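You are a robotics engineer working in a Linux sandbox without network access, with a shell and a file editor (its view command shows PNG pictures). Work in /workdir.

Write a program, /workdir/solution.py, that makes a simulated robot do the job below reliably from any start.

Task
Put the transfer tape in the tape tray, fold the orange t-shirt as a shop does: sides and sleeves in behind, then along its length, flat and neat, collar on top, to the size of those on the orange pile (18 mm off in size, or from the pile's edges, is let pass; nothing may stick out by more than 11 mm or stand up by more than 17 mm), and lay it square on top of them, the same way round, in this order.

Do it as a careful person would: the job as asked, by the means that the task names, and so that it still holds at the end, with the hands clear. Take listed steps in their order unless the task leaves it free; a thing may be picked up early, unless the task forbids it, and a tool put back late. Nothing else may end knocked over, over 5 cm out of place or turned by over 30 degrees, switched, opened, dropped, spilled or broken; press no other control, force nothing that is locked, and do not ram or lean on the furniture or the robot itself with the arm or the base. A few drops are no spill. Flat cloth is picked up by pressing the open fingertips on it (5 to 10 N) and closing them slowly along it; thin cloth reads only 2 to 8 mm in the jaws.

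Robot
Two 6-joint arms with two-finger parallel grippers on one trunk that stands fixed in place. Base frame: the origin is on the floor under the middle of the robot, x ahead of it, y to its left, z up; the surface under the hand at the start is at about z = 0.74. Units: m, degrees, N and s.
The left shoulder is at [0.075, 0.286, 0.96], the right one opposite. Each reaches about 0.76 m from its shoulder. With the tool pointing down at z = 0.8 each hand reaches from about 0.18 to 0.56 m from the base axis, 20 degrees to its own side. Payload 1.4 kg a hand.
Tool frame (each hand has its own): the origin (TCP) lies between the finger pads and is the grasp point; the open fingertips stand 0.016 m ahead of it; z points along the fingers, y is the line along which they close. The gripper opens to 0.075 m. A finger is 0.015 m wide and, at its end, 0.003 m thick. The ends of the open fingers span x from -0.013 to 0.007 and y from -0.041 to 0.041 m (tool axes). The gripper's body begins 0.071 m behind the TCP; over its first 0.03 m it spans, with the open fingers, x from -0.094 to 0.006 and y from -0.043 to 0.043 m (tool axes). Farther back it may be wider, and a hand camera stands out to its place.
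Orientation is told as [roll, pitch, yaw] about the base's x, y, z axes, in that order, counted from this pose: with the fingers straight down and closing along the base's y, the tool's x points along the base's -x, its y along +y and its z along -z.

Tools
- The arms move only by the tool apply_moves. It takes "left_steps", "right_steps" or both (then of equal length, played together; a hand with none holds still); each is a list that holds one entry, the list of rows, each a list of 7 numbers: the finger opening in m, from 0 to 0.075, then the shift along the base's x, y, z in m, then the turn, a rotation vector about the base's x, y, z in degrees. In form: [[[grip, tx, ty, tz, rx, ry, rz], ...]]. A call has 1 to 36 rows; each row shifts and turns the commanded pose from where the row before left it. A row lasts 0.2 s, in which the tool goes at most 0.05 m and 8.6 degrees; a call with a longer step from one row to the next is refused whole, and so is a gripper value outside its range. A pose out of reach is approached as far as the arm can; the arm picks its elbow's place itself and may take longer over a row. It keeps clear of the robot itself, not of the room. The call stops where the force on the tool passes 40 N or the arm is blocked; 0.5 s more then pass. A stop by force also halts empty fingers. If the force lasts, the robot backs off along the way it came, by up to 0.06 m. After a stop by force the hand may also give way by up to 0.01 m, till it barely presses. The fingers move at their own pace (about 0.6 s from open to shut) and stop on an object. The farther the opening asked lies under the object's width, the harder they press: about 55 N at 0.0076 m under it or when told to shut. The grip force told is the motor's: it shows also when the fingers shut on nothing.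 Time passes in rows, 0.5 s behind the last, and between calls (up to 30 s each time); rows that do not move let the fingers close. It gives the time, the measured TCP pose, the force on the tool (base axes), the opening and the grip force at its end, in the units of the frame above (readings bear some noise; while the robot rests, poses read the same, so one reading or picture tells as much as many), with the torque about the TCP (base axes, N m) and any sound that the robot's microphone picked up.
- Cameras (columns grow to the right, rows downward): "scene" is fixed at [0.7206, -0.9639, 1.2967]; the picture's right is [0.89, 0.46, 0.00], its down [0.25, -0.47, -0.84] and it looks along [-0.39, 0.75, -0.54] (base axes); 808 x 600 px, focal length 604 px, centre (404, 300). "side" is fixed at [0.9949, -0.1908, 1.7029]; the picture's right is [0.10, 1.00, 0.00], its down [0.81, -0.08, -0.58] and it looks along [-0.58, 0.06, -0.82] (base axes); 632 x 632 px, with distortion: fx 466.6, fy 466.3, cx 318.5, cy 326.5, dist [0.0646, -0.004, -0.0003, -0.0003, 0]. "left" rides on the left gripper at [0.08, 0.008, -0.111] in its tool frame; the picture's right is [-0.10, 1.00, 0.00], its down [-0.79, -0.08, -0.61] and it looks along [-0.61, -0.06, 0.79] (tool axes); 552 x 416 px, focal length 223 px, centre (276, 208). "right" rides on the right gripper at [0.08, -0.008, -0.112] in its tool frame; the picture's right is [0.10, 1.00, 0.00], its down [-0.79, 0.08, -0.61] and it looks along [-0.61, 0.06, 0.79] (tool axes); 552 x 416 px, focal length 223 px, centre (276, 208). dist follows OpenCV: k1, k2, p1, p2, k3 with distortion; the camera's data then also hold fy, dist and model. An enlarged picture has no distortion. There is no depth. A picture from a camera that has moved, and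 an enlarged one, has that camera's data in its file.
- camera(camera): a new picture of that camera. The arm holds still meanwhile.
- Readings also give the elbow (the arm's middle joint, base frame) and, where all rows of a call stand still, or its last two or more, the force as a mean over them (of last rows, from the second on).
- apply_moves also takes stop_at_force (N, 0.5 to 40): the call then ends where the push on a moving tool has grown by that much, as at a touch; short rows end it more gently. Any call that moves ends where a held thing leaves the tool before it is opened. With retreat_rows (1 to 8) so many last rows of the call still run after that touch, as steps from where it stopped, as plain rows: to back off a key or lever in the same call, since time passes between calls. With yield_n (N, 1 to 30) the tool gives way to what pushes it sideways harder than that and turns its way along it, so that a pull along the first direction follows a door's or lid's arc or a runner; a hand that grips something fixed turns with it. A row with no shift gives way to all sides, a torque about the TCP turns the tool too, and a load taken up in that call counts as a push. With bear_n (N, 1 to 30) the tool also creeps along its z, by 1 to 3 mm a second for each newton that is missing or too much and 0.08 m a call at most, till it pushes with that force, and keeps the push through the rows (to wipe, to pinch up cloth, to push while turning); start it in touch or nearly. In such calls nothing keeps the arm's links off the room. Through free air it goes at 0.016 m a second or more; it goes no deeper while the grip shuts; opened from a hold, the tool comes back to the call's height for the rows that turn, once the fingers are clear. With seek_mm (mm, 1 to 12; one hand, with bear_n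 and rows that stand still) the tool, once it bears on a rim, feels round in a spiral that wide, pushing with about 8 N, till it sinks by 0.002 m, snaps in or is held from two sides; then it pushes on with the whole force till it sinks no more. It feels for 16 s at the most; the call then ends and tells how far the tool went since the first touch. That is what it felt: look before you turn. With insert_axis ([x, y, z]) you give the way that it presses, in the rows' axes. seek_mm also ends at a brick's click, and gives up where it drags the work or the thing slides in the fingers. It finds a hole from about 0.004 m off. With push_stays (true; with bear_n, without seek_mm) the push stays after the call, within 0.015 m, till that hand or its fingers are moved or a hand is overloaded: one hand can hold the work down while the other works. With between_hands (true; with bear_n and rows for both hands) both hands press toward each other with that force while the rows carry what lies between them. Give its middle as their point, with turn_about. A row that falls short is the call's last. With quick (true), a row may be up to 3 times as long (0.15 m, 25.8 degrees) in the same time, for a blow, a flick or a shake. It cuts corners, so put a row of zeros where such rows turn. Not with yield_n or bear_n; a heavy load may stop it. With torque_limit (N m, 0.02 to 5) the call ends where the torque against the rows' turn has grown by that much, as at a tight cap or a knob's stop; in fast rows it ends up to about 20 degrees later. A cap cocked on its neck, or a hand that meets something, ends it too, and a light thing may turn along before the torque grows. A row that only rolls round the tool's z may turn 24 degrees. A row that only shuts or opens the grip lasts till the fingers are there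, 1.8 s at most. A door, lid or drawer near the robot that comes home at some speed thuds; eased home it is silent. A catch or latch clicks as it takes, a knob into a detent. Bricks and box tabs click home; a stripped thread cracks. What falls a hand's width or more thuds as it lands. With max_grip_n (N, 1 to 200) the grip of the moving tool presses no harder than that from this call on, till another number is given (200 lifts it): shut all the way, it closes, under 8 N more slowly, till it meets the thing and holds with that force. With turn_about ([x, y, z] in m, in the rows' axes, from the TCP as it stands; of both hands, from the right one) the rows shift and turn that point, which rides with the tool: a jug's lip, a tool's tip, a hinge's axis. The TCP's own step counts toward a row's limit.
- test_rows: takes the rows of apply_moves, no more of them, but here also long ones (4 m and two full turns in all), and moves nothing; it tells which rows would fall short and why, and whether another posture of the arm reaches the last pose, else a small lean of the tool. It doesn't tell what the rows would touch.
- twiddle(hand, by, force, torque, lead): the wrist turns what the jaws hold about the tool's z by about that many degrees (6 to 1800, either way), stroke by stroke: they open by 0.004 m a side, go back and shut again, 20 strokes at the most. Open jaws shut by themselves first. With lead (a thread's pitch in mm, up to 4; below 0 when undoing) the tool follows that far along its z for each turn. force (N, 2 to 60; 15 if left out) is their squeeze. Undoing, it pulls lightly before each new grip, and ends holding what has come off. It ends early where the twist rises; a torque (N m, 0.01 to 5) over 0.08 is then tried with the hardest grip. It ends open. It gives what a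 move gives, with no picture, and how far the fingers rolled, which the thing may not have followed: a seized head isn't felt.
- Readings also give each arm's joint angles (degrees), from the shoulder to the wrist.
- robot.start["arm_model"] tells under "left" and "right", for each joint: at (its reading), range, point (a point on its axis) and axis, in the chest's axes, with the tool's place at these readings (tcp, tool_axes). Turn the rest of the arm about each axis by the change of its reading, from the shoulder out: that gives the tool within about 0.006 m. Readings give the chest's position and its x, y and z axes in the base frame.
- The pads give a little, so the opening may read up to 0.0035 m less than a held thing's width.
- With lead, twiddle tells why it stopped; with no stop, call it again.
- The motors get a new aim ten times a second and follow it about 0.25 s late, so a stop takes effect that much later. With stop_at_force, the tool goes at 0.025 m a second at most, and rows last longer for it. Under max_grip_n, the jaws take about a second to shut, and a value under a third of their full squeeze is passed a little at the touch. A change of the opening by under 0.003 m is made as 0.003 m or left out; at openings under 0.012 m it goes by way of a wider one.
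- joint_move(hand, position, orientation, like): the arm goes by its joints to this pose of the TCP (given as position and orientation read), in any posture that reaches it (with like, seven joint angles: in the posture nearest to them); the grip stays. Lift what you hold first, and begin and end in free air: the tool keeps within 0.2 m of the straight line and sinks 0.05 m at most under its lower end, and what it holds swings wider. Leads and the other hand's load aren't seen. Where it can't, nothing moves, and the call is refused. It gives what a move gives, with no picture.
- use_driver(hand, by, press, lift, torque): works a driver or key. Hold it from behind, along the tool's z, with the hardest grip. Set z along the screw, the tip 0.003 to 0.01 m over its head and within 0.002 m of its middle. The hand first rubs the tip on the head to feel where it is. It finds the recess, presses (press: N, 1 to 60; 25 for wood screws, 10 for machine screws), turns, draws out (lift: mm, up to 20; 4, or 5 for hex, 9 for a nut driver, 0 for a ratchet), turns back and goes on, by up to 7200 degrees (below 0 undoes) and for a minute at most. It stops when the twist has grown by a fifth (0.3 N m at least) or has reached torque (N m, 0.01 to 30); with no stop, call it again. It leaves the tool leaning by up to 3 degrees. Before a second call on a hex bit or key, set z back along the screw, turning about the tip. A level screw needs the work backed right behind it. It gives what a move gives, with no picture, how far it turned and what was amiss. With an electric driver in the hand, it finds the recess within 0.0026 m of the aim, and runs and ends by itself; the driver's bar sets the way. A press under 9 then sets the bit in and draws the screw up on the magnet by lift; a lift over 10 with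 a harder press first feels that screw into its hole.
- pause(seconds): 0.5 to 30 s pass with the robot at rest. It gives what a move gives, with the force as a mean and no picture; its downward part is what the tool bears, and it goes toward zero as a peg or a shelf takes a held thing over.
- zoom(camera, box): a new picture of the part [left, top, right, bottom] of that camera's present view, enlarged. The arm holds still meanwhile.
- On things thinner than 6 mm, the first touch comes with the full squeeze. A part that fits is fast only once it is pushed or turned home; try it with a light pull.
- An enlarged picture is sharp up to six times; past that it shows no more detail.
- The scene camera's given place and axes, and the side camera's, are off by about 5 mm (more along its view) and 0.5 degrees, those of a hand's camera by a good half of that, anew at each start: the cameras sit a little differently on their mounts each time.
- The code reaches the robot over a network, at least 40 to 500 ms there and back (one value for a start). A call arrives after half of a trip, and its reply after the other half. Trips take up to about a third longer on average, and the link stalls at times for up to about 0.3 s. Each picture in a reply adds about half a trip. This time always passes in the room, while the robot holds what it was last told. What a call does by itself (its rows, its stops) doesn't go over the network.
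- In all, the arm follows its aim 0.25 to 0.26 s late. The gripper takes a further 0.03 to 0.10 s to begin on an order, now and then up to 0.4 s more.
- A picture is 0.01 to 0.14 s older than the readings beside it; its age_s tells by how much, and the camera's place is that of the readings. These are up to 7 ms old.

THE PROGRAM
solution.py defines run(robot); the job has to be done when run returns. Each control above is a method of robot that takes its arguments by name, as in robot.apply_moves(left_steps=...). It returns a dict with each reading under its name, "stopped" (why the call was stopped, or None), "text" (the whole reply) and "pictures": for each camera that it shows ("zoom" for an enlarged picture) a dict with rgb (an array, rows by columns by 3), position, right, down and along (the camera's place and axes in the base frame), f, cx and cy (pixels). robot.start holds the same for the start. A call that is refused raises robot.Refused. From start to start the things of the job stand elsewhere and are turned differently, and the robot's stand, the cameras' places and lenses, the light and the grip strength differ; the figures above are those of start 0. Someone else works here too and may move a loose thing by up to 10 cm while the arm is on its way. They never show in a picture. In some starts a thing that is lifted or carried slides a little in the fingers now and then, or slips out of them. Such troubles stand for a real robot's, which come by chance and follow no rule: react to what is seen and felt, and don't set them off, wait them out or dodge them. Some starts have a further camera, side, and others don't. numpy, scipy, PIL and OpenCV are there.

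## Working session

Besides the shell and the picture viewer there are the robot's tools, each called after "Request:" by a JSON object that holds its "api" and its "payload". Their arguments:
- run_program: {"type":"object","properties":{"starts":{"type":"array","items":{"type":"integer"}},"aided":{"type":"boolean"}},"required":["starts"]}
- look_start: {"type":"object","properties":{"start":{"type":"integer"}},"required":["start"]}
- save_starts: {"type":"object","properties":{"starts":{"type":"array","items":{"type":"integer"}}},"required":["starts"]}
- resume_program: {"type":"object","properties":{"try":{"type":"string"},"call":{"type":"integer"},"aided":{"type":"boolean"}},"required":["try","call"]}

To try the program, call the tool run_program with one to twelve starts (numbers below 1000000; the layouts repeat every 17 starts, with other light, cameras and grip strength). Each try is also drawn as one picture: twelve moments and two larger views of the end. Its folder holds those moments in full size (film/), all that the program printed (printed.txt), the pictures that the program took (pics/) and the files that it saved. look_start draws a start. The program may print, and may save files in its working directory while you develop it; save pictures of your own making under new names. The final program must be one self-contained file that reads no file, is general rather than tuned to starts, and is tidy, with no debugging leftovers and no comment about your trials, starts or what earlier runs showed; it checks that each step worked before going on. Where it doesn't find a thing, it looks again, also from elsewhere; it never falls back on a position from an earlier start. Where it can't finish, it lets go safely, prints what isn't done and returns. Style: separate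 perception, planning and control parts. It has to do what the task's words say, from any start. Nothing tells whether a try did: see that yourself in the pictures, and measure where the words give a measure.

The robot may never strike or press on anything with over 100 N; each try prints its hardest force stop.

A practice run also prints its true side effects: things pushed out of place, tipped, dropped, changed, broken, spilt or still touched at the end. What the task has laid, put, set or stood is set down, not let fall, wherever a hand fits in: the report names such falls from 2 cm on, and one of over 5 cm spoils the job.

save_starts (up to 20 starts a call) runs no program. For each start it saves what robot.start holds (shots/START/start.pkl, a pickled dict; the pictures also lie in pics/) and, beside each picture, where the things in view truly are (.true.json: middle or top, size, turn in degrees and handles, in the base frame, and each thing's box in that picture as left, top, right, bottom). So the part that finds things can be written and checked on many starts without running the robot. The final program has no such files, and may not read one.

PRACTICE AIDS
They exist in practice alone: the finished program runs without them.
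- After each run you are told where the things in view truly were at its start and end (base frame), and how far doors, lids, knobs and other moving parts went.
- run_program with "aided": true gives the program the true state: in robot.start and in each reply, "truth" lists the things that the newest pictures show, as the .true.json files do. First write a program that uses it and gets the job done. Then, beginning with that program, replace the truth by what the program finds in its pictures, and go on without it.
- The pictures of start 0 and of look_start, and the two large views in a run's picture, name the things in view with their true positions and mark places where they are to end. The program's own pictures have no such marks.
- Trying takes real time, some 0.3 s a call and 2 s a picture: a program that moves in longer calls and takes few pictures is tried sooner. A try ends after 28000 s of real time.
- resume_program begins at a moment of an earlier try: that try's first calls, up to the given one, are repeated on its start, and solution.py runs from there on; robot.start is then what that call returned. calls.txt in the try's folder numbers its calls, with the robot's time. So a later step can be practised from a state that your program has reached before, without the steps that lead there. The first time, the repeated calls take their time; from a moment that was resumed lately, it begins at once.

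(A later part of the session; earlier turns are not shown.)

```bash
cd /workdir/dev; cat core.py sigs.py lib1.py
```

```text
import numpy as np, time, cv2
from scipy.spatial.transform import Rotation as Rot, Slerp

HANDS = ('left', 'right')
UP = np.array([0., 0., 1.])
DOWN_POSE = np.diag([-1., 1., -1.])
TIP = 0.016
TABLE = 0.74

def log(*a):
    with open('log.txt', 'a') as f: print(*a, file=f)

def unit(v):
    v = np.asarray(v, float)
    return v / np.linalg.norm(v)

def turn(axis, degrees):
    return Rot.from_rotvec(unit(axis) * np.radians(degrees)).as_matrix()

def rodrigues(a, t):
    K = np.array([[0, -a[2], a[1]], [a[2], 0, -a[0]], [-a[1], a[0], 0]])
    return np.eye(3) + np.sin(t) * K + (1 - np.cos(t)) * K @ K

def tool(yaw=0., pitch=0., roll=0.):
    """yaw about z; pitch>0: fingers point ahead (about closing axis); roll about the heading"""
    return turn(UP, yaw) @ turn([1, 0, 0], roll) @ turn([0, 1, 0], -pitch) @ DOWN_POSE

class Arm:
    def __init__(s, start, hand, model):
        m = model[hand]; idx = [0, 1, 3, 4, 5, 6]
        C = np.array(start['chest axes']).T; c = np.array(start['chest position'])
        s.q0 = np.radians(np.array(m['at'])[idx]); s.lim = np.radians(np.array(m['range'])[idx])
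        s.p = np.array(m['point'])[idx] @ C.T + c; s.a = np.array(m['axis'])[idx] @ C.T
        s.a /= np.linalg.norm(s.a, axis=1)[:, None]
        s.t = C @ np.array(m['tcp']) + c; s.R = Rot.from_matrix(C @ np.array(m['tool_axes']).T).as_matrix()
        s.base = s.p[0]
    def fk(s, q):
        R = np.eye(3); t = np.zeros(3); P = []; A = []
        for i in range(6):
            P.append(R @ s.p[i] + t); A.append(R @ s.a[i])
            Ri = rodrigues(s.a[i], q[i] - s.q0[i])
            t = t + R @ (s.p[i] - Ri @ s.p[i]); R = R @ Ri
        return R @ s.t + t, R @ s.R, np.array(P), np.array(A)
    def ik(s, p, R, q=None, margin=True):
        if q is None:
            d = p - 0.166 * R[:, 2] - 0.044 * R[:, 0] - s.base
            az = np.arctan2(d[1], d[0])
            q = np.radians([0, 35, 90, 50, 90, 0.]); q[0] = az * s.a[0][2]
        lo, hi = s.lim[:, 0].copy(), s.lim[:, 1].copy()
        if margin:
            lo += np.radians([3, 3, 0, 3, 3, 4]); hi -= np.radians([3, 3, 3, 3, 3, 4]); lo[2] = np.radians(34)
        for _ in range(40):
            t, Rc, P, A = s.fk(q)
            e = np.r_[p - t, 0.2 * Rot.from_matrix(R @ Rc.T).as_rotvec()]
            if np.linalg.norm(e) < 3e-4: return q
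            J = np.vstack([np.cross(A, t - P).T, 0.2 * A.T])
            dq = np.linalg.solve(J.T @ J + 1e-4 * np.eye(6), J.T @ e)
            q = np.clip(q + dq * min(1, 0.5 / np.abs(dq).max()), lo, hi)
        return None
    def reaches(s, poses):
        q = None
        for p, R in poses:
            q = s.ik(p, R, q)
            if q is None: return False
        return True

def pose_of(r, h):
    return np.array(r[h + '_position']), Rot.from_euler('xyz', r[h + '_orientation'], degrees=True).as_matrix() @ DOWN_POSE

def tcp(tip, R):
    return np.asarray(tip, float) - TIP * R[:, 2], R

class Motion:
    def __init__(s, robot):
        s.robot = robot; s.last = robot.start
        if 'left_position' not in s.last: s.last = robot.pause(seconds=0.5)
        model = robot.start.get('arm_model')
        st = robot.start
        if model is None:
            import pickle; st = pickle.load(open('/workdir/shots/0/start.pkl', 'rb')); model = st['arm_model']
        s.arm = {h: Arm(st, h, model) for h in HANDS}
        s.grip = {h: (s.last[h + '_finger_gap'] if s.last[h + '_gripper_force'] < 2 else 0.) for h in HANDS}
        s.t0 = time.time()
    def pose(s, h): return pose_of(s.last, h)
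    def tip(s, h):
        p, R = s.pose(h); return p + TIP * R[:, 2]
    def send(s, rows, **kw):
        n = len(next(iter(rows.values())))
        for i in range(0, n, 36):
            s.last = s.robot.apply_moves(**{h + '_steps': [[[float(x) for x in row] for row in r[i:i + 36]]] for h, r in rows.items()}, **kw)
            for h, r in rows.items(): s.grip[h] = r[i:i + 36][-1][0]
            extra = [l for l in s.last['text'].split('\n') if not l.startswith(('t:', 'left_', 'right_', 'chest', 'left joints allow', 'right joints allow', 'stops so', 'hardest'))]
            if extra: log('   NOTE', extra)
            if s.last['stopped']:
                log('STOPPED', s.last['stopped']); break
        return s.last
    def go(s, paths, speed=0.15, grip=None, spin=35, origin=None, **kw):
        grip = {**s.grip, **(grip or {})}
        cur = {h: (origin or {}).get(h) or s.pose(h) for h in paths}
        rows = {h: [] for h in paths}
        m = max(len(p) for p in paths.values())
        for k in range(m):
            tg = {h: p[min(k, len(p) - 1)] for h, p in paths.items()}
            d = {h: (tg[h][0] - cur[h][0], Rot.from_matrix(tg[h][1] @ cur[h][1].T).as_rotvec(degrees=True)) for h in paths}
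            sp = speed[k] if np.ndim(speed) else speed
            n = max(1, int(np.ceil(max(max(np.linalg.norm(a) / sp, np.linalg.norm(b) / spin) for a, b in d.values()) / 0.2)))
            for h in paths: rows[h] += [[grip[h], *(d[h][0] / n), *(d[h][1] / n)]] * n
            cur = tg
        return s.send(rows, **kw)
    def say(s, tag, hands=HANDS):
        r = s.last
        log('%-10s t=%.1f rt=%.0f' % (tag, r['t'], time.time() - s.t0), *['| %s tip %s o %s F %s gap %.4f gf %.1f' % (h[0], np.round(s.tip(h), 4).tolist(), r[h + '_orientation'], r[h + '_force'], r[h + '_finger_gap'], r[h + '_gripper_force']) for h in hands])
SIG = {1.1197: 3, 0.3086: 33, 0.1305: 8, 1.0979: 5, 0.3807: 9, 1.1542: 2, 0.983: 11, -0.013: 13, 0.6869: 6, 0.0503: 14, 0.9641: 24, 0.0581: 67, 0.9709: 41, 1.1081: 7, 0.7206: 0, 0.0171: 10, 1.0804: 15, 0.9478: 58, 1.1164: 12, 0.6179: 16, 1.1055: 50, 0.6582: 4, 0.54: 1}
SAVE = ['x']

def ease(arm, tip, R, most=70):
    """nearest reachable orientation: lean the fingers away from the arm's base"""
    radial = np.asarray(tip, float) - arm.base; radial[2] = 0
    axis = np.cross(unit(radial), UP)
    for a in range(0, most, 3):
        Q = turn(axis, a) @ R
        if arm.ik(*tcp(tip, Q)) is not None: return tcp(tip, Q)
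    log('unreachable', tip)
    return tcp(tip, turn(axis, 30) @ R)

def shirt_truth(r):
    for t in r.get('truth', []):
        if t['name'] == 'orange t-shirt': return t

def report(robot, tag, cams=('scene', 'side')):
    t = None; ims = []
    for c in cams:
        r = robot.camera(camera=c)
        p = r['pictures'][c]
        t = shirt_truth(r) or t
        ims.append(p['rgb'])
    if t:
        c = np.array(t['own_corners'])
        log('  PIC', tag, c[:, :2].tolist(), 'neck', t['neck'], 'top', t['top_z'], 'hemw %.3f span %.3f' % (np.linalg.norm(c[0] - c[1]), np.linalg.norm(c[2] - c[3])))
        if SAVE: cv2.imwrite('v%02d_%s.jpg' % (len(SAVE), tag), np.hstack([cv2.resize(p, (int(p.shape[1] * 600 / p.shape[0]), 600)) for p in ims])[:, :, ::-1]); SAVE.append(tag)
    return t

def shirt_frame(t):
    c = np.array(t['own_corners']); n = np.array(t['neck']); n[2] = 0.742
    hem = c[np.argsort(-c[:, 0])[:2]].mean(0); hem[2] = 0.742
    u = unit(hem - n)
    return n, u, np.cross(UP, u)

def pinch(m, tips, Rs, opening, force=7, close_rows=10):
    hs = list(tips)
    m.go({h: [tcp(tips[h] + 0.012 * UP, Rs[h])] for h in hs}, speed=0.08, grip={h: opening for h in hs})
    m.go({h: [tcp(tips[h] + 0.003 * UP, Rs[h])] for h in hs}, speed=0.05)
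    m.say('over')
    m.send({h: [[opening, 0, 0, 0, 0, 0, 0]] * 5 for h in hs}, bear_n=force)
    m.say('bear')
    m.send({h: [[g, 0, 0, -2e-5, 0, 0, 0] for g in np.r_[np.linspace(opening, 0, close_rows), 0, 0]] for h in hs}, bear_n=force)
    m.say('closed')

def side_fold(m, robot, frame, side, far, opening=0.035, half=0.105, drag=0.03, hn=0.18, hf=0.11, un=0.07, roll=0, pics=True):
    n, u, v = frame; out = side * v
    near = 'left' if far == 'right' else 'right'
    yaw = np.degrees(np.arctan2(u[1], u[0]))
    tips = {near: n + un * u + half * out}; Rs = {near: ease(m.arm[near], tips[near], tool(yaw))[1]}
    found = None
    for uf in np.arange(0.44, 0.3, -0.01):
        for pitch in (15, 20, 25, 30, 35):
            p = n + uf * u + half * out
            if m.arm[far].ik(*tcp(p, tool(yaw, pitch))) is not None: found = p, tool(yaw, pitch); break
        if found: break
    log('far grasp u', uf, 'pitch', pitch, 'near R', Rs[near][:, 2])
    tips[far], Rs[far] = found
    H = {near: hn, far: hf}
    m.go({h: [ease(m.arm[h], tips[h] + 0.1 * UP, Rs[h]), ease(m.arm[h], tips[h] + 0.03 * UP, Rs[h])] for h in tips}, speed=0.2, grip={h: opening for h in tips})
    pinch(m, tips, Rs, opening)
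    if pics: report(robot, 'pinched')
    m.go({h: [ease(m.arm[h], tips[h] + 0.01 * UP + f * H[h] * UP - max(0, f * H[h] - 0.02) * out, Rs[h]) for f in (0.15, 0.5, 1)] for h in tips}, speed=0.12)
    m.say('top')
    if pics: report(robot, 'top')
    Re = {h: turn(np.cross(UP, out), roll) @ Rs[h] for h in tips}
    path = {h: [ease(m.arm[h], tips[h] + (0.02 + f * (H[h] - 0.02)) * UP - f * (H[h] - 0.02) * out + (1 - f) * 0.01 * out, Re[h] if f < 0.6 else Rs[h]) for f in (0.66, 0.33, 0)] + [ease(m.arm[h], tips[h] + 0.008 * UP + drag * out, Re[h])] for h in tips}
    m.go(path, speed=0.1)
    m.say('laid')
    if pics: report(robot, 'laid')
    m.send({h: [[0.02, 0, 0, 0, 0, 0, 0]] for h in tips})
    m.go({h: [ease(m.arm[h], m.tip(h) + 0.04 * UP + 0.02 * out, m.pose(h)[1])] for h in tips}, speed=0.1)
    park(m)
    return report(robot, 'folded')

def park(m):
    m.go({h: [ease(m.arm[h], np.r_[m.tip(h)[:2], 0.88], m.pose(h)[1]), tcp([0.3, s * 0.33, 0.93], tool(0, 10))] for h, s in (('left', 1), ('right', -1))}, speed=0.2)
```

```bash
cd /workdir/dev; cat lib2.py lib3.py
```

```text
def spin(m, robot, frame, contacts, angle, goal, yaw0, force=4, opening=0.07):
    n, u, v = frame; c = n + 0.23 * u
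    tips = {h: n + a * u + b * v for h, (a, b) in contacts.items()}
    def at(h, f):
        Q = turn(UP, f * angle)
        return c + f * (np.r_[goal, 0.742] - c) + Q @ (tips[h] - c), tool(yaw0[h] + f * angle)
    m.go({h: [tcp(at(h, 0)[0] + d * UP, at(h, 0)[1]) for d in (0.1, 0.02)] for h in tips}, speed=0.2, grip={h: opening for h in tips})
    m.go({h: [tcp(at(h, 0)[0] + 0.004 * UP, at(h, 0)[1])] for h in tips}, speed=0.05)
    m.send({h: [[opening, 0, 0, 0, 0, 0, 0]] * 4 for h in tips}, bear_n=force)
    fs = np.linspace(0, 1, 13)
    m.go({h: [tcp(*at(h, f)) for f in fs[1:]] for h in tips}, origin={h: tcp(*at(h, 0)) for h in tips}, speed=0.09, bear_n=force)
    m.say('turned')
    m.go({h: [tcp(m.tip(h) + 0.06 * UP, m.pose(h)[1])] for h in tips}, speed=0.15)

def pinch(m, tips, Rs, opening, force=7, step=0.005, **kw):
    hs = list(tips)
    m.go({h: [tcp(tips[h] + 0.008 * UP, Rs[h])] for h in hs}, speed=0.08, grip={h: opening for h in hs})
    m.say('over', hs)
    m.send({h: [[opening, 0, 0, 0, 0, 0, 0]] * 7 for h in hs}, bear_n=force, **kw)
    m.say('bear', hs)
    gs = list(np.arange(opening - step, 0.0115, -step)) + [0, 0, 0]
    m.send({h: [[g, 0, 0, -1e-4, 0, 0, 0] for g in gs] for h in hs})
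    m.say('closed', hs)

def frame_of(t):
    c = np.array(t['own_corners']); n = np.array(t['neck']); n[2] = 0.742
    hem = c[np.argsort(-np.linalg.norm(c - n, axis=1))[:2]].mean(0); hem[2] = 0.742
    u = unit(hem - n)
    return n, u, np.cross(UP, u)

def side_fold(m, robot, frame, side, opening=0.035, half=0.105, drag=0.03, hs=0.18, hh=0.18, us=0.065, uh=0.445, roll=0, force=7, low=0.008, tag='', rel=0.02):
    n, u, v = frame; out = side * v
    yaw = np.degrees(np.arctan2(u[1], u[0]))
    tips = {'left': n + us * u + half * out, 'right': n + uh * u + half * out}
    Rs = {'left': tool(yaw), 'right': tool(yaw + 180)}
    H = {'left': hs, 'right': hh}
    m.go({h: [ease(m.arm[h], tips[h] + 0.05 * UP, Rs[h])] for h in tips}, speed=0.2, grip={h: opening for h in tips})
    pinch(m, tips, Rs, opening, force)
    z0 = {h: m.tip(h)[2] for h in tips}
    for h in tips: tips[h][2] = z0[h]
    m.go({h: [ease(m.arm[h], tips[h] + 0.01 * UP + f * H[h] * UP - max(0, f * H[h] - 0.02) * out, Rs[h]) for f in (0.15, 0.5, 1)] for h in tips}, speed=0.12)
    m.say('top')
    report(robot, tag + 'top')
    Re = {h: turn(np.cross(UP, out), roll) @ Rs[h] for h in tips}
    path = {h: [ease(m.arm[h], tips[h] + (0.02 + f * (H[h] - 0.02)) * UP - f * (H[h] - 0.02) * out + (1 - f) * 0.01 * out, Re[h] if f < 0.6 else Rs[h]) for f in (0.66, 0.33, 0)] + [ease(m.arm[h], tips[h] + low * UP + drag * out, Re[h])] for h in tips}
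    m.go(path, speed=0.1)
    m.say('laid')
    m.send({h: [[rel, 0, 0, 0, 0, 0, 0]] for h in tips})
    m.go({h: [ease(m.arm[h], m.tip(h) + 0.04 * UP + 0.02 * out, m.pose(h)[1])] for h in tips}, speed=0.1)
    park(m)
    return report(robot, tag + 'folded')

def park(m):
    m.go({h: [tcp([0.3, s * 0.38, 0.88], tool(-s * 50, 0))] for h, s in (('left', 1), ('right', -1))}, speed=0.2)

def which(robot):
    import os, re
    log(os.getcwd())
    f = round(float(robot.start['pictures']['scene']['position'][0]), 4)
    return SIG.get(f)

def pile_truth(r):
    ts = [t for t in r['truth'] if t['name'].startswith('folded')]
    return max(ts, key=lambda t: t['centre'][2]) if ts else None

def zoomat(robot, cam, X, size, pic):
    X = np.asarray(X) - pic['position']; z = X @ pic['along']
    u = pic['f'] * (X @ pic['right']) / z + pic['cx']; v = pic['f'] * (X @ pic['down']) / z + pic['cy']
    s = pic['f'] * size / z / 2; H, W = pic['rgb'].shape[:2]
    box = [int(max(0, u - s * 1.33)), int(max(0, v - s)), int(min(W, u + s * 1.33)), int(min(H, v + s))]
    if box[2] - box[0] < 10 or box[3] - box[1] < 10: return None
    return robot.zoom(camera=cam, box=box)

FIXED = {}
def snap(robot, tag, X, size=0.45):
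    ims = []; t = None
    for c in ('scene', 'side'):
        if c not in FIXED: FIXED[c] = robot.camera(camera=c)['pictures'][c]
        r = zoomat(robot, c, X, size, FIXED[c])
        if r is None: continue
        ims.append(r['pictures']['zoom']['rgb']); t = shirt_truth(r) or t
    for i, p in enumerate(ims): cv2.imwrite('z%02d_%s_%d.jpg' % (len(SAVE), tag, i), p[:, :, ::-1])
    SAVE.append(tag)
    if t: log('  PIC', tag, {k: t[k] for k in ('corners', 'own_corners', 'neck', 'top_z')})
    return t

def strip_frame(t):
    n = np.array(t['neck']); c = np.array(t['corners']); n[2] = 0.746; c[:, 2] = 0.746
    o = np.argsort(-np.linalg.norm(c - n, axis=1))
    hem = c[o[:2]].mean(0); top = c[o[2:]].mean(0)
    u = unit(hem - top)
    n = top + ((n - top) @ u) * u
    log('strip len %.3f w %.3f %.3f' % ((hem - n) @ u, np.linalg.norm(c[o[0]] - c[o[1]]), np.linalg.norm(c[o[2]] - c[o[3]])))
    return n, u, np.cross(UP, u)

def length_fold(m, robot, frame, umid=0.232, half=0.095, lean=25, opening=0.04, H=0.265, endx=0.27, endy=0., endyaw=0.):
    n, u, v = frame; c = -u; left = -v
    yaw = np.degrees(np.arctan2(c[1], c[0]))
    mid = n + umid * u
    S = {'left': 1, 'right': -1}
    def hold(h, centre, yaw, tilt=0):
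        Q = turn(UP, yaw)
        return tcp(np.asarray(centre) + S[h] * half * Q[:, 1], Q @ turn([0, 1, 0], -tilt) @ tool(-90 * S[h], lean))
    m.go({h: [hold(h, mid + 0.06 * UP, yaw)] for h in S}, speed=0.2, grip={h: opening for h in S})
    pinch(m, {h: mid + S[h] * half * left for h in S}, {h: hold(h, mid, yaw)[1] for h in S}, opening, 8, step=0.014, insert_axis=[0, 0, -1])
    snap(robot, 'pinched', mid)
    m.go({h: [hold(h, mid + 0.12 * UP, yaw, 5)] for h in S}, speed=0.1)
    snap(robot, 'half', mid + 0.05 * UP)
    d = turn(UP, endyaw)[:, 0]
    end = np.array([endx, endy, 0.746])
    m.go({h: [hold(h, mid + (H - 0.02) * UP, yaw, 20), hold(h, end + 0.24 * d + H * UP, endyaw, 30)] for h in S}, speed=0.1)
    m.say('hang')
    snap(robot, 'hang', end + 0.24 * d + 0.12 * UP)
    m.go({h: [hold(h, end + 0.22 * d + 0.22 * UP, endyaw, 30), hold(h, end + 0.13 * d + 0.12 * UP, endyaw, 25)] for h in S}, speed=0.1)
    snap(robot, 'laying', end + 0.12 * d + 0.05 * UP)
    m.go({h: [hold(h, end + 0.03 * d + 0.03 * UP, endyaw, 20), hold(h, end + 0.012 * UP, endyaw, 20)] for h in S}, speed=0.1)
    m.say('laid')
    m.send({h: [[0.025, 0, 0, 0, 0, 0, 0]] for h in S})
    m.go({h: [tcp(m.tip(h) - 0.05 * m.pose(h)[1][:, 2], m.pose(h)[1])] for h in S}, speed=0.1)
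    park(m)
    return snap(robot, 'packet', end + 0.12 * d, 0.35)

def hermite(p0, d0, p1, d1, n=24):
    L = np.linalg.norm(p1 - p0); s = np.linspace(0, 1, n)[:, None]
    P = (2*s**3 - 3*s**2 + 1) * p0 + (s**3 - 2*s**2 + s) * L * d0 + (3*s**2 - 2*s**3) * p1 + (s**3 - s**2) * L * d1
    D = (6*s**2 - 6*s) * p0 + (3*s**2 - 4*s + 1) * L * d0 + (6*s - 6*s**2) * p1 + (3*s**2 - 2*s) * L * d1
    return P, D / np.linalg.norm(D, axis=1)[:, None]

def rect_of(t, heading):
    c = np.array(t['corners']); c[:, 2] = 0.742
    a = turn(UP, heading)[:, 0]; o = np.argsort(c @ a)
    a = unit(c[o[2:]].mean(0) - c[o[:2]].mean(0)); b = np.cross(UP, a)
    o2 = np.argsort(c @ b)
    return c.mean(0), a, b, (c[o[2:]].mean(0) - c[o[:2]].mean(0)) @ a, (c[o2[2:]].mean(0) - c[o2[:2]].mean(0)) @ b

def bez(ps, n=20):
    from math import comb
    s = np.linspace(0, 1, n)[:, None]; k = len(ps) - 1; ps = [np.asarray(p, float) for p in ps]
    P = sum(comb(k, i) * s**i * (1 - s)**(k - i) * p for i, p in enumerate(ps))
    D = sum(comb(k - 1, i) * s**i * (1 - s)**(k - 1 - i) * (ps[i + 1] - ps[i]) for i in range(k))
    return P, np.degrees(np.unwrap(np.arctan2(D[:, 1], D[:, 0])))

def dirv(deg): return np.array([np.cos(np.radians(deg)), np.sin(np.radians(deg))])
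def wrap(a): return (a + 180) % 360 - 180

def local(t, o, heading):
    Q = turn(UP, heading)
    log('     local', {k: ((np.array(t[k]) - np.r_[o[:2], 0.74]) @ Q * 1000).round().astype(int).tolist() for k in ('corners', 'own_corners', 'neck')}, t['top_z'])
```

```bash
cd /workdir/dev; cat plan.py lib4.py e13.py e12.py
```

```text
from scipy.optimize import least_squares
from scipy.sparse import kron, diags

HAND_BALLS = np.array([[-0.02, 0, -0.035, 0.025], [-0.075, 0.028, -0.088, 0.025], [-0.075, -0.028, -0.088, 0.025],
                       [-0.015, 0.028, -0.088, 0.025], [-0.015, -0.028, -0.088, 0.025], [-0.044, 0, -0.13, 0.033],
                       [0.08, 0, -0.115, 0.023], [0.035, 0, -0.13, 0.012]])
ARM_RADII = [0.036, 0.04, 0.04, 0.035, 0.035, 0.04]

def dot(a, b): return (a * b).sum(-1)
def normed(a): return a / np.linalg.norm(a, axis=-1, keepdims=True)

class Limb:
    def __init__(s, hand):
        s.base = np.array([0.06, 0.3 if hand == 'left' else -0.3, 0.96])
        s.radii = np.r_[HAND_BALLS[:, 3], ARM_RADII]
    def posture(s, tips, R):
        x, z = R[:, :, 0], R[:, :, 2]; p = tips - TIP * z
        W = p - 0.166 * z - 0.044 * x
        e = normed((W - s.base) * [1, 1, 0]); n = np.cross(UP, e)
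        a5 = normed(np.cross(n, z)); link = np.cross(a5, n)
        P = W - 0.074 * link; S = s.base + 0.02 * e
        r, hgt = dot(P - S, e), (P - S)[:, 2]; d = np.hypot(r, hgt); L1, L2 = 0.2636, 0.2525
        dc = np.clip(d, 0.03, L1 + L2 - 1e-3)
        up = np.arctan2(r, hgt) - np.arccos((L1**2 + dc**2 - L2**2) / (2 * L1 * dc))
        bend = np.pi - np.arccos((L1**2 + L2**2 - dc**2) / (2 * L1 * L2))
        q4 = wrap(np.degrees(np.arctan2(dot(link, e), link[:, 2]) - up - bend) - 13.9)
        q5 = np.degrees(np.arcsin(dot(z, n))); q6 = np.degrees(np.arctan2(dot(np.cross(a5, x), z), dot(a5, x)))
        over = np.c_[(d - 0.503) * 500, (0.12 - d) * 500, np.abs(q4) - 82, np.abs(q5) - 75, np.abs(q6) - 110]
        E = S + L1 * (np.sin(up)[:, None] * e + np.cos(up)[:, None] * UP)
        balls = np.concatenate([p[:, None] + np.einsum('kij,bj->kbi', R, HAND_BALLS[:, :3]), np.stack([W, W - 0.068 * a5, P, 0.7 * P + 0.3 * E, 0.35 * P + 0.65 * E, E], 1)], 1)
        return over, balls

LIMB = {h: Limb(h) for h in HANDS}

def faults(tips, Rs, floor=0.745):
    out = []; balls = {}
    for h in tips:
        over, b = LIMB[h].posture(tips[h], Rs[h]); r = LIMB[h].radii; balls[h] = b
        plate = np.linalg.norm(np.maximum(np.abs(b - [0.0, 0, 0.885]) - [0.155, 0.45, 0.035], 0), axis=-1)
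        column = np.linalg.norm(np.maximum(np.abs(b - LIMB[h].base) - [0, 0, 0.04], 0), axis=-1)[:, :10]
        out += [over, 500 * (floor + r - b[:, :, 2])[:, 1:], 500 * (0.012 + r - plate), 500 * (0.07 + r[:10] - column)]
    if len(tips) == 2:
        gap = np.linalg.norm(balls['left'][:, :, None] - balls['right'][:, None], axis=-1) - r[:, None] - r
        out.append(500 * (0.018 - gap.min(2)))
    return np.maximum(np.hstack(out), 0)

def fit_leans(paths, twist=2.5, smooth=2.0, floor=0.745, level=()):
    hs = list(paths); n = len(paths[hs[0]])
    tips = {h: np.array([p for p, _ in paths[h]], float) for h in hs}; R0 = {h: np.array([R for _, R in paths[h]]) for h in hs}
    def turned(x):
        x = x.reshape(n, len(hs), 3)
        return {h: Rot.from_rotvec(x[:, i] * [1, 1, 0], degrees=True).as_matrix() @ Rot.from_rotvec(x[:, i] * [0, 0, 1], degrees=True).as_matrix() @ R0[h] for i, h in enumerate(hs)}
    def cost(x):
        X = x.reshape(n, -1); Rs = turned(x); w = np.zeros((n, 1)); w[list(level)] = 40
        return np.hstack([w * np.array([Rs[h][:, 2, 1] for h in hs]).T, X * np.tile([1, 1, twist], len(hs)) / 30, smooth * np.diff(X, axis=0, prepend=X[:1]) / 30, faults(tips, Rs, floor)]).ravel()
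    x0 = np.zeros(n * len(hs) * 3); m = len(cost(x0)) // n
    sol = least_squares(cost, x0, jac_sparsity=kron(diags([1, 1], [0, -1], (n, n)), np.ones((m, 3 * len(hs)))), diff_step=None, max_nfev=150, x_scale=10.)
    Rs = turned(sol.x)
    fit_leans.x = sol.x.reshape(n, -1); fit_leans.f = faults(tips, Rs, floor).max(1)
    return {h: [tcp(p, R) for p, R in zip(tips[h], Rs[h])] for h in hs}, fit_leans.f.max()

def dir3(deg): return np.r_[dirv(deg), 0]

def fold_path(mid, h0, end, h1, half=0.095, H=0.262, run=0.25):
    """list of (centre, heading)"""
    mid = np.r_[mid[:2], 0.745]; end = np.r_[end[:2], 0.745]; hang = end + run * dir3(h1) + H * UP
    out = [(mid + f * (hang - mid) * [1, 1, 0] * min(1, f + 0.3) + min(1, 1.12 * f) * H * UP, h0 + (h1 - h0) * f * f) for f in np.linspace(0, 1, 7)]
    for s, z in ((0.1, 0.9), (0.3, 0.76), (0.55, 0.54), (0.8, 0.27), (1, 0.05)):
        out.append((end + (1 - s) * run * dir3(h1) + z * H * UP, h1))
    return {h: [(c + sg * half * dir3(a + 90), tool(a - 90)) for c, a in out] for h, sg in (('left', 1), ('right', -1))}

Z0 = 0.742
def P3(p, z=Z0): return np.array([p[0], p[1], z])
def heading(v): return np.degrees(np.arctan2(v[1], v[0]))

def plan(paths, tag='', **kw):
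    P, f = fit_leans(paths, **kw)
    log('  plan', tag, 'fault %.2f' % f, 'lean', np.abs(fit_leans.x).max(0).round(0).tolist())
    return P

def cut(P, a, b=None): return {h: p[a:b] for h, p in P.items()}
def run_on(m, P, a, b=None, **kw):
    return m.go(cut(P, a, b), origin={h: p[a - 1] for h, p in P.items()}, **kw)
def raised(pose, d): return pose[0] + d * UP, pose[1]

def take(m, P, opening, force=8, step=0.01):
    hs = list(P)
    m.go({h: [raised(P[h][0], 0.06), raised(P[h][0], 0.02)] for h in hs}, speed=[0.25, 0.1], grip={h: opening for h in hs}, spin=42)
    m.go({h: [raised(P[h][0], 0.008)] for h in hs}, speed=0.06)
    m.say('over', hs)
    m.send({h: [[opening, 0, 0, 0, 0, 0, 0]] * 6 for h in hs}, bear_n=force, insert_axis=[0, 0, -1])
    m.say('bear', hs)
    gs = list(np.arange(opening - step, 0.0115, -step)) + [0]
    m.send({h: [[g, 0, 0, -1e-4, 0, 0, 0] for g in gs] for h in hs})
    m.say('closed', hs)

def let_go(m, hs, opening=0.022, back=None):
    m.send({h: [[opening, 0, 0, 0, 0, 0, 0]] for h in hs})
    m.go({h: [(m.pose(h)[0] - 0.03 * m.pose(h)[1][:, 2] + 0.01 * UP + (back[h] if back else 0), m.pose(h)[1])] for h in hs}, speed=0.1)

def park(m):
    m.go({h: [raised(m.pose(h), 0.03), tcp([0.32, s * 0.38, 0.9], tool(-s * 50, 0))] for h, s in (('left', 1), ('right', -1))}, speed=0.24, spin=42)

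def thing(r, name): return [t for t in r['truth'] if t['name'] == name and 'centre' in t][0]

def radial_tool(h, p, pitch): return tool(heading(np.asarray(p) - LIMB[h].base), pitch)
def need_pitch(h, p): return np.interp(np.linalg.norm((np.asarray(p) - LIMB[h].base)[:2]), [0.46, 0.53, 0.59, 0.65], [0, 16, 30, 44])

def carry_tape(m, h, a, b, zb):
    pitch = max(need_pitch(h, a), need_pitch(h, b))
    Ra, Rb = radial_tool(h, a, pitch), radial_tool(h, b, pitch); a = P3(a, 0.747); b = P3(b, zb)
    m.go({h: [tcp(a - 0.09 * Ra[:, 2], Ra), tcp(a - 0.03 * Ra[:, 2], Ra)]}, grip={h: 0.075}, speed=0.24, spin=42)
    m.go({h: [tcp(a + 0.008 * Ra[:, 2] * [1, 1, 0], Ra)]}, speed=0.08)
    m.send({h: [[0.0, 0, 0, 0, 0, 0, 0]]}, max_grip_n=15); m.say('tape', [h])
    m.go({h: [tcp(a - 0.09 * Ra[:, 2], Ra), tcp(b - 0.09 * Rb[:, 2], Rb), tcp(b + 0.012 * UP, Rb)]}, speed=0.24, spin=42)
    m.go({h: [tcp(b + 0.008 * Rb[:, 2] * [1, 1, 0], Rb)]}, speed=0.06); m.say('down', [h])
    m.send({h: [[0.07, 0, 0, 0, 0, 0, 0]]}, max_grip_n=200)
    s = 1 if h == 'left' else -1
    m.go({h: [tcp(b - 0.08 * Rb[:, 2], Rb), tcp([0.32, s * 0.38, 0.9], tool(-s * 50, 0))]}, speed=0.24, spin=42)

def spin_ccw(m, frame, goal, target=-90):
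    n, u, v = frame; c = n + 0.23 * u; angle = wrap(target - heading(-u))
    tips = {'left': n + 0.36 * u + 0.145 * v, 'right': n + 0.075 * u - 0.15 * v}; yaw0 = {'left': -35, 'right': -65}
    fs = np.linspace(0, 1, 10)
    P = plan({h: [(c + f * (P3(goal) - c) + turn(UP, f * angle) @ (tips[h] - c), tool(yaw0[h] + f * angle)) for f in fs] for h in HANDS}, 'spin', level=range(10))
    m.go({h: [raised(P[h][0], 0.06), raised(P[h][0], 0.02)] for h in HANDS}, speed=[0.25, 0.1], grip={h: 0.07 for h in HANDS}, spin=42)
    m.go({h: [raised(P[h][0], 0.006)] for h in HANDS}, speed=0.06)
    m.send({h: [[0.07, 0, 0, 0, 0, 0, 0]] * 5 for h in HANDS}, bear_n=4, insert_axis=[0, 0, -1]); m.say('bear')
    run_on(m, P, 1, speed=0.09, bear_n=4, insert_axis=[0, 0, -1]); m.say('turned')
    m.go({h: [(m.pose(h)[0] - 0.05 * m.pose(h)[1][:, 2], m.pose(h)[1])] for h in HANDS}, speed=0.15)
    park(m)

def flip_fold(m, robot, frame, half=0.10, endx=0.27, endy=0., opening=0.035, top=0.39, hangx=0.58):
    n, u, v = frame; far = -v
    us = {'right': 0.065, 'left': 0.445}; S = {'right': 1, 'left': -1}; paths = {}
    for h in HANDS:
        a = n + us[h] * u + half * far; e = np.array([endx, endy + us[h] - 0.24, Z0]); g = P3([hangx, e[1]], Z0 + top)
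        pts = [a] + [a + f * (g - a) * [f, f, 1] for f in (0.08, 0.3, 0.55, 0.8, 1)]
        pts += [e + (g - e) * [x, 0, z] for x, z in ((0.9, 0.88), (0.7, 0.68), (0.48, 0.48), (0.27, 0.28), (0.1, 0.12), (0, 0.025))]
        yaws = np.interp(range(12), [0, 5], [heading(far), 0]) + 90 * S[h]
        paths[h] = [(p, tool(y)) for p, y in zip(pts, yaws)]
    P = plan(paths, 'flip', level=[0])
    take(m, P, opening)
    m.go(cut(P, 1, 2), speed=0.1); m.say('lifted')
    m.go(cut(P, 2, 6), speed=0.16); m.say('hang')
    snap(robot, 'hang', [hangx, endy, 0.93], 0.55)
    run_on(m, P, 6, speed=0.14); m.say('laid')
    let_go(m, HANDS); park(m)

def fold_over(m, robot, t, near, width=0.212, lost=0.015, opening=0.03, arch=0.55, inset=0.014):
    c = np.array(t['own_corners']); c[:, 2] = Z0
    hem = c[:2][np.argmax(c[:2, 0])]; sl = c[2:][np.argmax(c[2:, 0])]
    o, far = near; u = np.cross(UP, far); paths = {}
    for h, a in (('left', hem - inset * (far + u)), ('right', sl - inset * (1.5 * far - u))):
        r = (a - o) @ far - width - lost / 2
        pts = [a + r * (np.cos(th) - 1) * far + (arch * r * np.sin(th) + 0.02 * min(1, th)) * UP for th in np.radians([0, 25, 60, 90, 120, 150, 180])]
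        paths[h] = [(p, tool(heading(far), 15)) for p in pts]
        log(h, a, r)
    P = plan(paths, 'over', level=[0])
    take(m, P, opening)
    snap(robot, 'opinch', o + 0.2 * far, 0.5)
    m.go(cut(P, 1, 2), speed=0.1); m.say('lifted')
    m.go(cut(P, 2, None), speed=0.12); m.say('laid')
    snap(robot, 'olaid', o + 0.15 * far, 0.5)
    let_go(m, HANDS); park(m)
VAR = {7: dict(), 3: dict(arch=0.35), 14: dict(arch=0.8), 16: dict(opening=0.04), 0: dict(inset=0.02), 12: dict(inset=0.008)}
def run(robot):
    m = Motion(robot)
    var = VAR[which(robot)]; log(var)
    r = robot.start; t = shirt_truth(r)
    n, u, v = frame_of(t); y0 = (n + 0.25 * u)[1]
    hand = P3([0.36, 0.0])
    carry_tape(m, 'right', thing(r, 'transfer tape')['centre'], hand, 0.751)
    r2 = robot.camera(camera='side')
    carry_tape(m, 'left', thing(r2, 'transfer tape')['centre'], thing(r, 'tape tray')['centre'], 0.752)
    yc = min(y0 + 0.06, 0.09)
    spin_ccw(m, (n, u, v), (0.385, yc))
    t = snap(robot, 'spun', [0.385, yc, Z0], 0.6)
    flip_fold(m, robot, frame_of(t), endy=yc)
    t = snap(robot, 'flipped', [0.42, yc, Z0], 0.55); local(t, [0.27, yc], 0)
    fold_over(m, robot, t, (P3([0.265, yc]), dir3(0)), **var)
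    t = snap(robot, 'strip', [0.37, yc, Z0], 0.5); local(t, [0.27, yc], 0)
def run(robot):
    m = Motion(robot); h = 'right'; m.grip[h] = 0
    pc = np.array([0.32, -0.545]); ph = 8; T = 0.2; off = 41
    g = m.tip(h)[:2]; a0 = 58 + off - 180; a1 = ph + off - 180
    P0 = g - T * dirv(a0)
    e = pc - 0.112 * dirv(ph) - 0.095 * dirv(ph + 90); P1 = e - T * dirv(a1)
    L = np.linalg.norm(P1 - P0)
    P, A = bez([P0, P0 + 0.3 * L * dirv(a0), P1 - 0.45 * L * dirv(a1), P1], 20)
    H = P + T * np.array([dirv(a) for a in A]); s = np.r_[0, np.cumsum(np.linalg.norm(np.diff(H, axis=0), axis=1))]
    z = np.interp(s, [0, 0.08, s[-1] - 0.08, s[-1]], [0.765, 0.835, 0.845, 0.797])
    Q, f = fit_leans({h: [(np.r_[p, zz], tool(a + 180 - off - 90)) for p, a, zz in zip(H, A, z)]}); path = Q[h]
    log(f, np.c_[H, A, z].round(3))
    for i, (k0, k1) in enumerate([(1, 7), (7, 12), (12, 16), (16, 20)]):
        m.go({h: path[k0:k1]}, speed=0.09); m.say('drag', [h])
        local(snap(robot, 'drag%d' % i, np.r_[P[k1 - 1] + 0.05 * dirv(A[k1 - 1]), 0.79], 0.4), pc, ph)
    m.send({h: [[0.03, 0, 0, 0, 0, 0, 0]]})
    pa = np.r_[dirv(ph), 0]
    m.go({h: [tcp(m.tip(h) + 0.1 * UP, m.pose(h)[1]), tcp([0.35, -0.15, 0.92], tool(0))]}, speed=0.15)
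    local(snap(robot, 'done', np.r_[pc, 0.79], 0.35), pc, ph)
```

```bash
cd /workdir; cat runs/017_start14/log.txt; cat runs/017_start14/calls.txt | cut -c1-150; ls runs/017_start14 runs/017_start14/pics; cat dev/mont.py dev/vis.py dev/ortho_m.py
```

```text
/workdir/runs/017_start14
{'arch': 0.8}
tape       t=6.1 rt=3 | r tip [0.6725, -0.2581, 0.7464] o [-0.1, -34.4, 3.9] F [-2.2, -0.6, 0.9] gap 0.0509 gf 10.3
down       t=10.0 rt=8 | r tip [0.3639, 0.0048, 0.7519] o [0.1, -33.5, 45.3] F [-0.9, 0.0, -0.4] gap 0.0509 gf 9.8
tape       t=19.4 rt=25 | l tip [0.3587, 0.0033, 0.7453] o [0.0, -5.4, -45.1] F [-0.9, 0.7, 1.7] gap 0.0506 gf 12.8
down       t=23.9 rt=32 | l tip [0.5007, 0.5003, 0.7502] o [0.0, -5.4, 24.5] F [0.7, 0.6, 0.6] gap 0.0506 gf 13.4
  plan spin fault 0.02 lean [0.0, 0.0, 0.0, 4.0, 11.0, 0.0]
bear       t=34.2 rt=49 | l tip [0.5393, 0.2433, 0.7427] o [-0.1, 0.0, -35.2] F [0.7, -0.1, 4.7] gap 0.0698 gf 0.1 | r tip [0.2693, -0.0672, 0.7415] o [-0.4, 0.0, -65.0] F [-0.9, -1.8, 5.3] gap 0.0701 gf 0.5
turned     t=39.6 rt=91 | l tip [0.2569, 0.2193, 0.7422] o [-2.4, -1.8, 51.7] F [0.8, 2.0, 7.6] gap 0.0694 gf 0.0 | r tip [0.5326, -0.0671, 0.7429] o [0.0, -11.7, 21.7] F [-2.5, -0.3, 3.3] gap 0.0698 gf 0.1
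  PIC spun {'corners': [[0.596, 0.328, 0.742], [0.232, 0.347, 0.743], [0.113, -0.005, 0.742], [0.645, -0.074, 0.744]], 'own_corners': [[0.596, 0.328, 0.742], [0.232, 0.347, 0.743], [0.113, -0.005, 0.742], [0.645, -0.074, 0.744]], 'neck': [0.376, -0.13, 0.742], 'top_z': 0.758}
  plan flip fault 0.08 lean [0.0, 39.0, 2.0, 20.0, 45.0, 2.0]
over       t=48.2 rt=110 | l tip [0.5126, 0.3055, 0.7519] o [0.1, 0.3, -94.8] F [-0.3, 0.1, -0.2] gap 0.0346 gf 0.1 | r tip [0.4812, -0.073, 0.7494] o [-0.1, -3.5, 85.3] F [0.5, 0.3, 0.3] gap 0.0349 gf 0.0
bear       t=50.0 rt=117 | l tip [0.5126, 0.3055, 0.7415] o [0.2, 0.4, -94.8] F [-1.2, 0.0, 4.0] gap 0.0349 gf 0.1 | r tip [0.4805, -0.0732, 0.7423] o [0.0, -3.4, 85.3] F [-1.5, -1.0, 4.2] gap 0.0349 gf 0.4
closed     t=51.9 rt=132 | l tip [0.5143, 0.3061, 0.7411] o [0.6, 1.0, -94.9] F [-1.3, 0.1, 4.8] gap 0.0029 gf 57.7 | r tip [0.4813, -0.0732, 0.7421] o [-0.1, -3.3, 85.4] F [-0.8, 0.0, 5.5] gap 0.0032 gf 58.0
lifted     t=52.9 rt=140 | l tip [0.5085, 0.3034, 0.7583] o [2.1, 0.1, -94.2] F [1.7, 0.8, -0.5] gap 0.0029 gf 57.9 | r tip [0.4771, -0.073, 0.7557] o [-3.3, -4.4, 86.6] F [1.7, 1.0, -0.7] gap 0.0032 gf 58.5
hang       t=56.5 rt=165 | l tip [0.5776, 0.2955, 1.1281] o [38.1, 0.6, -91.5] F [-0.8, 0.2, -1.7] gap 0.0029 gf 57.6 | r tip [0.5794, -0.0835, 1.1261] o [-46.0, -15.9, 99.3] F [3.4, 2.4, 1.6] gap 0.0032 gf 58.2
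  PIC hang {'corners': [[0.597, -0.164, 0.987], [0.598, 0.327, 0.881], [0.556, 0.308, 1.106], [0.568, -0.159, 1.099]], 'own_corners': [[0.596, 0.324, 1.075], [0.586, 0.328, 0.869], [0.586, -0.058, 0.767], [0.626, -0.032, 0.995]], 'neck': [0.585, -0.145, 1.043], 'top_z': 1.143}
laid       t=61.1 rt=202 | l tip [0.2754, 0.2936, 0.7544] o [5.0, -0.3, -89.8] F [2.1, 1.4, 0.7] gap 0.0029 gf 58.0 | r tip [0.2746, -0.0837, 0.7568] o [-6.1, -2.1, 90.3] F [1.0, -0.1, 0.3] gap 0.0032 gf 57.9
  PIC flipped {'corners': [[0.55, -0.078, 0.748], [0.501, 0.323, 0.742], [0.254, 0.314, 0.75], [0.27, -0.146, 0.751]], 'own_corners': [[0.335, 0.324, 0.75], [0.49, 0.322, 0.742], [0.565, -0.047, 0.741], [0.423, -0.062, 0.754]], 'neck': [0.353, -0.15, 0.751], 'top_z': 0.768}
     local {'corners': [[280, -168, 8], [231, 233, 2], [-16, 224, 10], [0, -236, 11]], 'own_corners': [[65, 234, 10], [220, 232, 2], [295, -137, 1], [153, -152, 14]], 'neck': [83, -240, 11]} 0.768
left [0.476 0.308 0.742] -0.008500000000000028
right [ 0.544 -0.033  0.742] 0.05949999999999992
  plan over fault 0.00 lean [0.0, 0.0, 0.0, 0.0, 3.0, 0.0]
over       t=69.5 rt=227 | l tip [0.4757, 0.3073, 0.7501] o [-0.3, -15.0, 0.1] F [1.4, 1.1, -0.3] gap 0.0298 gf 0.1 | r tip [0.5461, -0.0311, 0.7509] o [0.3, -18.0, -0.1] F [1.3, -0.2, 0.5] gap 0.0301 gf 0.1
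bear       t=71.5 rt=236 | l tip [0.476, 0.3075, 0.7408] o [-0.1, -15.2, 0.0] F [-1.5, 0.0, 5.5] gap 0.0298 gf 0.2 | r tip [0.5478, -0.0306, 0.7435] o [0.5, -18.4, -0.2] F [-3.9, -2.5, 5.9] gap 0.0301 gf 0.2
closed     t=77.4 rt=276 | l tip [0.4788, 0.3077, 0.7405] o [-0.1, -15.6, -0.1] F [-1.8, -0.7, 5.6] gap 0.0038 gf 23.5 | r tip [0.5506, -0.0298, 0.7442] o [0.4, -18.8, 0.0] F [-0.6, -0.9, 4.0] gap 0.0032 gf 13.6
  PIC opinch {'corners': [[0.564, -0.055, 0.75], [0.501, 0.309, 0.743], [0.252, 0.318, 0.75], [0.275, -0.145, 0.751]], 'own_corners': [[0.333, 0.328, 0.749], [0.492, 0.308, 0.741], [0.566, -0.039, 0.741], [0.425, -0.055, 0.756]], 'neck': [0.358, -0.147, 0.752], 'top_z': 0.768}
lifted     t=78.6 rt=288 | l tip [0.4784, 0.3079, 0.7415] o [-0.1, -15.4, -0.1] F [0.3, 0.3, 1.1] gap 0.0038 gf 23.6 | r tip [0.5319, -0.0361, 0.7509] o [-0.1, -16.0, -0.2] F [0.7, 0.8, -0.4] gap 0.0029 gf 12.7
laid       t=81.3 rt=306 | l tip [0.4845, 0.3066, 0.7554] o [-0.2, -13.3, 0.2] F [-1.4, -0.4, 0.8] gap 0.0038 gf 24.0 | r tip [0.43, -0.0287, 0.7702] o [1.0, -15.8, -0.3] F [0.4, -0.1, 0.4] gap 0.0029 gf 12.3
  PIC olaid {'corners': [[0.434, -0.132, 0.747], [0.502, 0.312, 0.763], [0.252, 0.318, 0.75], [0.275, -0.145, 0.751]], 'own_corners': [[0.334, 0.328, 0.749], [0.497, 0.306, 0.755], [0.446, -0.024, 0.755], [0.422, -0.056, 0.749]], 'neck': [0.358, -0.146, 0.752], 'top_z': 0.785}
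  PIC strip {'corners': [[0.435, -0.133, 0.745], [0.516, 0.312, 0.743], [0.252, 0.318, 0.75], [0.275, -0.145, 0.751]], 'own_corners': [[0.334, 0.328, 0.748], [0.506, 0.314, 0.742], [0.442, -0.035, 0.754], [0.422, -0.056, 0.749]], 'neck': [0.358, -0.147, 0.752], 'top_z': 0.79}
     local {'corners': [[165, -223, 5], [246, 222, 3], [-18, 228, 10], [5, -235, 11]], 'own_corners': [[64, 238, 8], [236, 224, 2], [172, -125, 14], [152, -146, 9]], 'neck': [88, -237, 12]} 0.79
1 2.6 s apply_moves
2 3.8 s apply_moves
3 6.1 s apply_moves
4 9.1 s apply_moves
5 10.0 s apply_moves
6 11.0 s apply_moves
7 13.7 s apply_moves
8 13.7 s camera
9 15.9 s apply_moves
10 17.1 s apply_moves
11 19.4 s apply_moves
12 23.0 s apply_moves
13 23.9 s apply_moves
14 24.9 s apply_moves
15 27.6 s apply_moves
16 31.7 s apply_moves
17 32.6 s apply_moves
18 34.2 s apply_moves
19 39.6 s apply_moves
20 40.5 s apply_moves
21 43.9 s apply_moves
22 43.9 s camera
23 44.0 s zoom
24 44.1 s camera
25 44.2 s zoom
26 47.3 s apply_moves
27 48.2 s apply_moves
28 50.0 s apply_moves
29 51.9 s apply_moves
30 52.9 s apply_moves
31 56.5 s apply_moves
32 56.6 s zoom
33 56.7 s zoom
34 61.1 s apply_moves
35 62.0 s apply_moves
36 63.1 s apply_moves
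37 65.3 s apply_moves
38 65.3 s zoom
39 65.4 s zoom
40 68.5 s apply_moves
41 69.5 s apply_moves
42 71.5 s apply_moves
43 77.4 s apply_moves
44 77.5 s zoom
45 77.6 s zoom
46 78.6 s apply_moves
47 81.3 s apply_moves
48 81.4 s zoom
49 81.5 s zoom
50 82.5 s apply_moves
51 83.4 s apply_moves
52 85.8 s apply_moves
53 85.8 s zoom
54 85.9 s zoom
runs/017_start14:
calls.txt
film
film.png
log.txt
pics
printed.txt
solution.py
z01_spun_0.jpg
z01_spun_1.jpg
z02_hang_0.jpg
z02_hang_1.jpg
z03_flipped_0.jpg
z03_flipped_1.jpg
z04_opinch_0.jpg
z04_opinch_1.jpg
z05_olaid_0.jpg
z05_olaid_1.jpg
z06_strip_0.jpg
z06_strip_1.jpg

runs/017_start14/pics:
000_left.json
000_left.png
000_right.json
000_right.png
000_scene.json
000_scene.png
000_side.json
000_side.png
010_side.json
010_side.png
028_scene.json
028_scene.png
029_zoom.json
029_zoom.png
030_side.json
030_side.png
031_zoom.json
031_zoom.png
040_zoom.json
040_zoom.png
041_zoom.json
041_zoom.png
047_zoom.json
047_zoom.png
048_zoom.json
048_zoom.png
055_zoom.json
055_zoom.png
056_zoom.json
056_zoom.png
059_zoom.json
059_zoom.png
060_zoom.json
060_zoom.png
065_zoom.json
065_zoom.png
066_zoom.json
066_zoom.png
import sys, cv2, numpy as np, os
def mont(files,out,cols=3,w=600):
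    ims=[]
    for f in files:
        im=cv2.imread(f) if isinstance(f,str) else f
        h=int(w*0.75); s=min(w/im.shape[1],h/im.shape[0])
        im=cv2.resize(im,None,fx=s,fy=s,interpolation=cv2.INTER_AREA if s<1 else cv2.INTER_CUBIC)
        c=np.zeros((h,w,3),np.uint8); c[:min(h,im.shape[0]),:min(w,im.shape[1])]=im[:h,:w]
        if isinstance(f,str): cv2.putText(c,os.path.basename(f)[:-4],(4,16),0,0.55,(0,255,0),2)
        ims.append(c)
    while len(ims)%cols: ims.append(ims[0]*0)
    cv2.imwrite(out,np.vstack([np.hstack(ims[i:i+cols]) for i in range(0,len(ims),cols)]))
if __name__=='__main__':
    mont(sys.argv[3:],'/workdir/tmp/m.png',int(sys.argv[1]),int(sys.argv[2]))
import numpy as np, cv2, json, pickle
def loadpic(path):
    p=json.load(open(path[:-4]+'.json')); p['rgb']=cv2.imread(path)[:,:,::-1].copy(); return p
def proj(p,X):
    X=np.asarray(X,float)-np.array(p['position'])
    z=X@np.array(p['along']); x=X@np.array(p['right'])/z; y=X@np.array(p['down'])/z
    if 'dist' in p and p['dist'] is not None:
        k1,k2,p1,p2,k3=p['dist']; r=x*x+y*y; g=1+r*(k1+r*(k2+r*k3))
        x,y=x*g+2*p1*x*y+p2*(r+2*x*x),y*g+p1*(r+2*y*y)+2*p2*x*y
    u=p['f']*x+p['cx']; v=p.get('fy',p['f'])*y+p['cy']
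    return np.where(z>0,u,-1e4),np.where(z>0,v,-1e4)
def ortho(p,z=0.742,box=(0.05,0.85,-0.8,0.7),res=0.002):
    xs=np.arange(box[0],box[1],res); ys=np.arange(box[2],box[3],res)
    X=np.stack(np.broadcast_arrays(xs[:,None],ys[None,:],z),-1)
    u,v=proj(p,X)
    return cv2.remap(p['rgb'],u.astype('f4')-.5,v.astype('f4')-.5,cv2.INTER_LINEAR)
def topx(q,box=(0.05,0.85,-0.8,0.7),res=0.002): return (int(round((q[1]-box[2])/res)),int(round((q[0]-box[0])/res)))
import sys,glob,os
sys.path.insert(0,'/workdir/dev')
from vis import *
from mont import mont
# usage: ortho_m.py cols files...
ims=[]
for f in sys.argv[2:]:
    o=ortho(loadpic(f),box=(0.08,0.76,-0.453,0.453),res=0.0015)[:,:,::-1].copy()
    cv2.putText(o,f.split('/')[-3][4:]+' '+os.path.basename(f)[:-4],(4,16),0,0.55,(0,255,0),2); ims.append(o)
mont(ims,'/workdir/tmp/m.png',int(sys.argv[1]),480)
```

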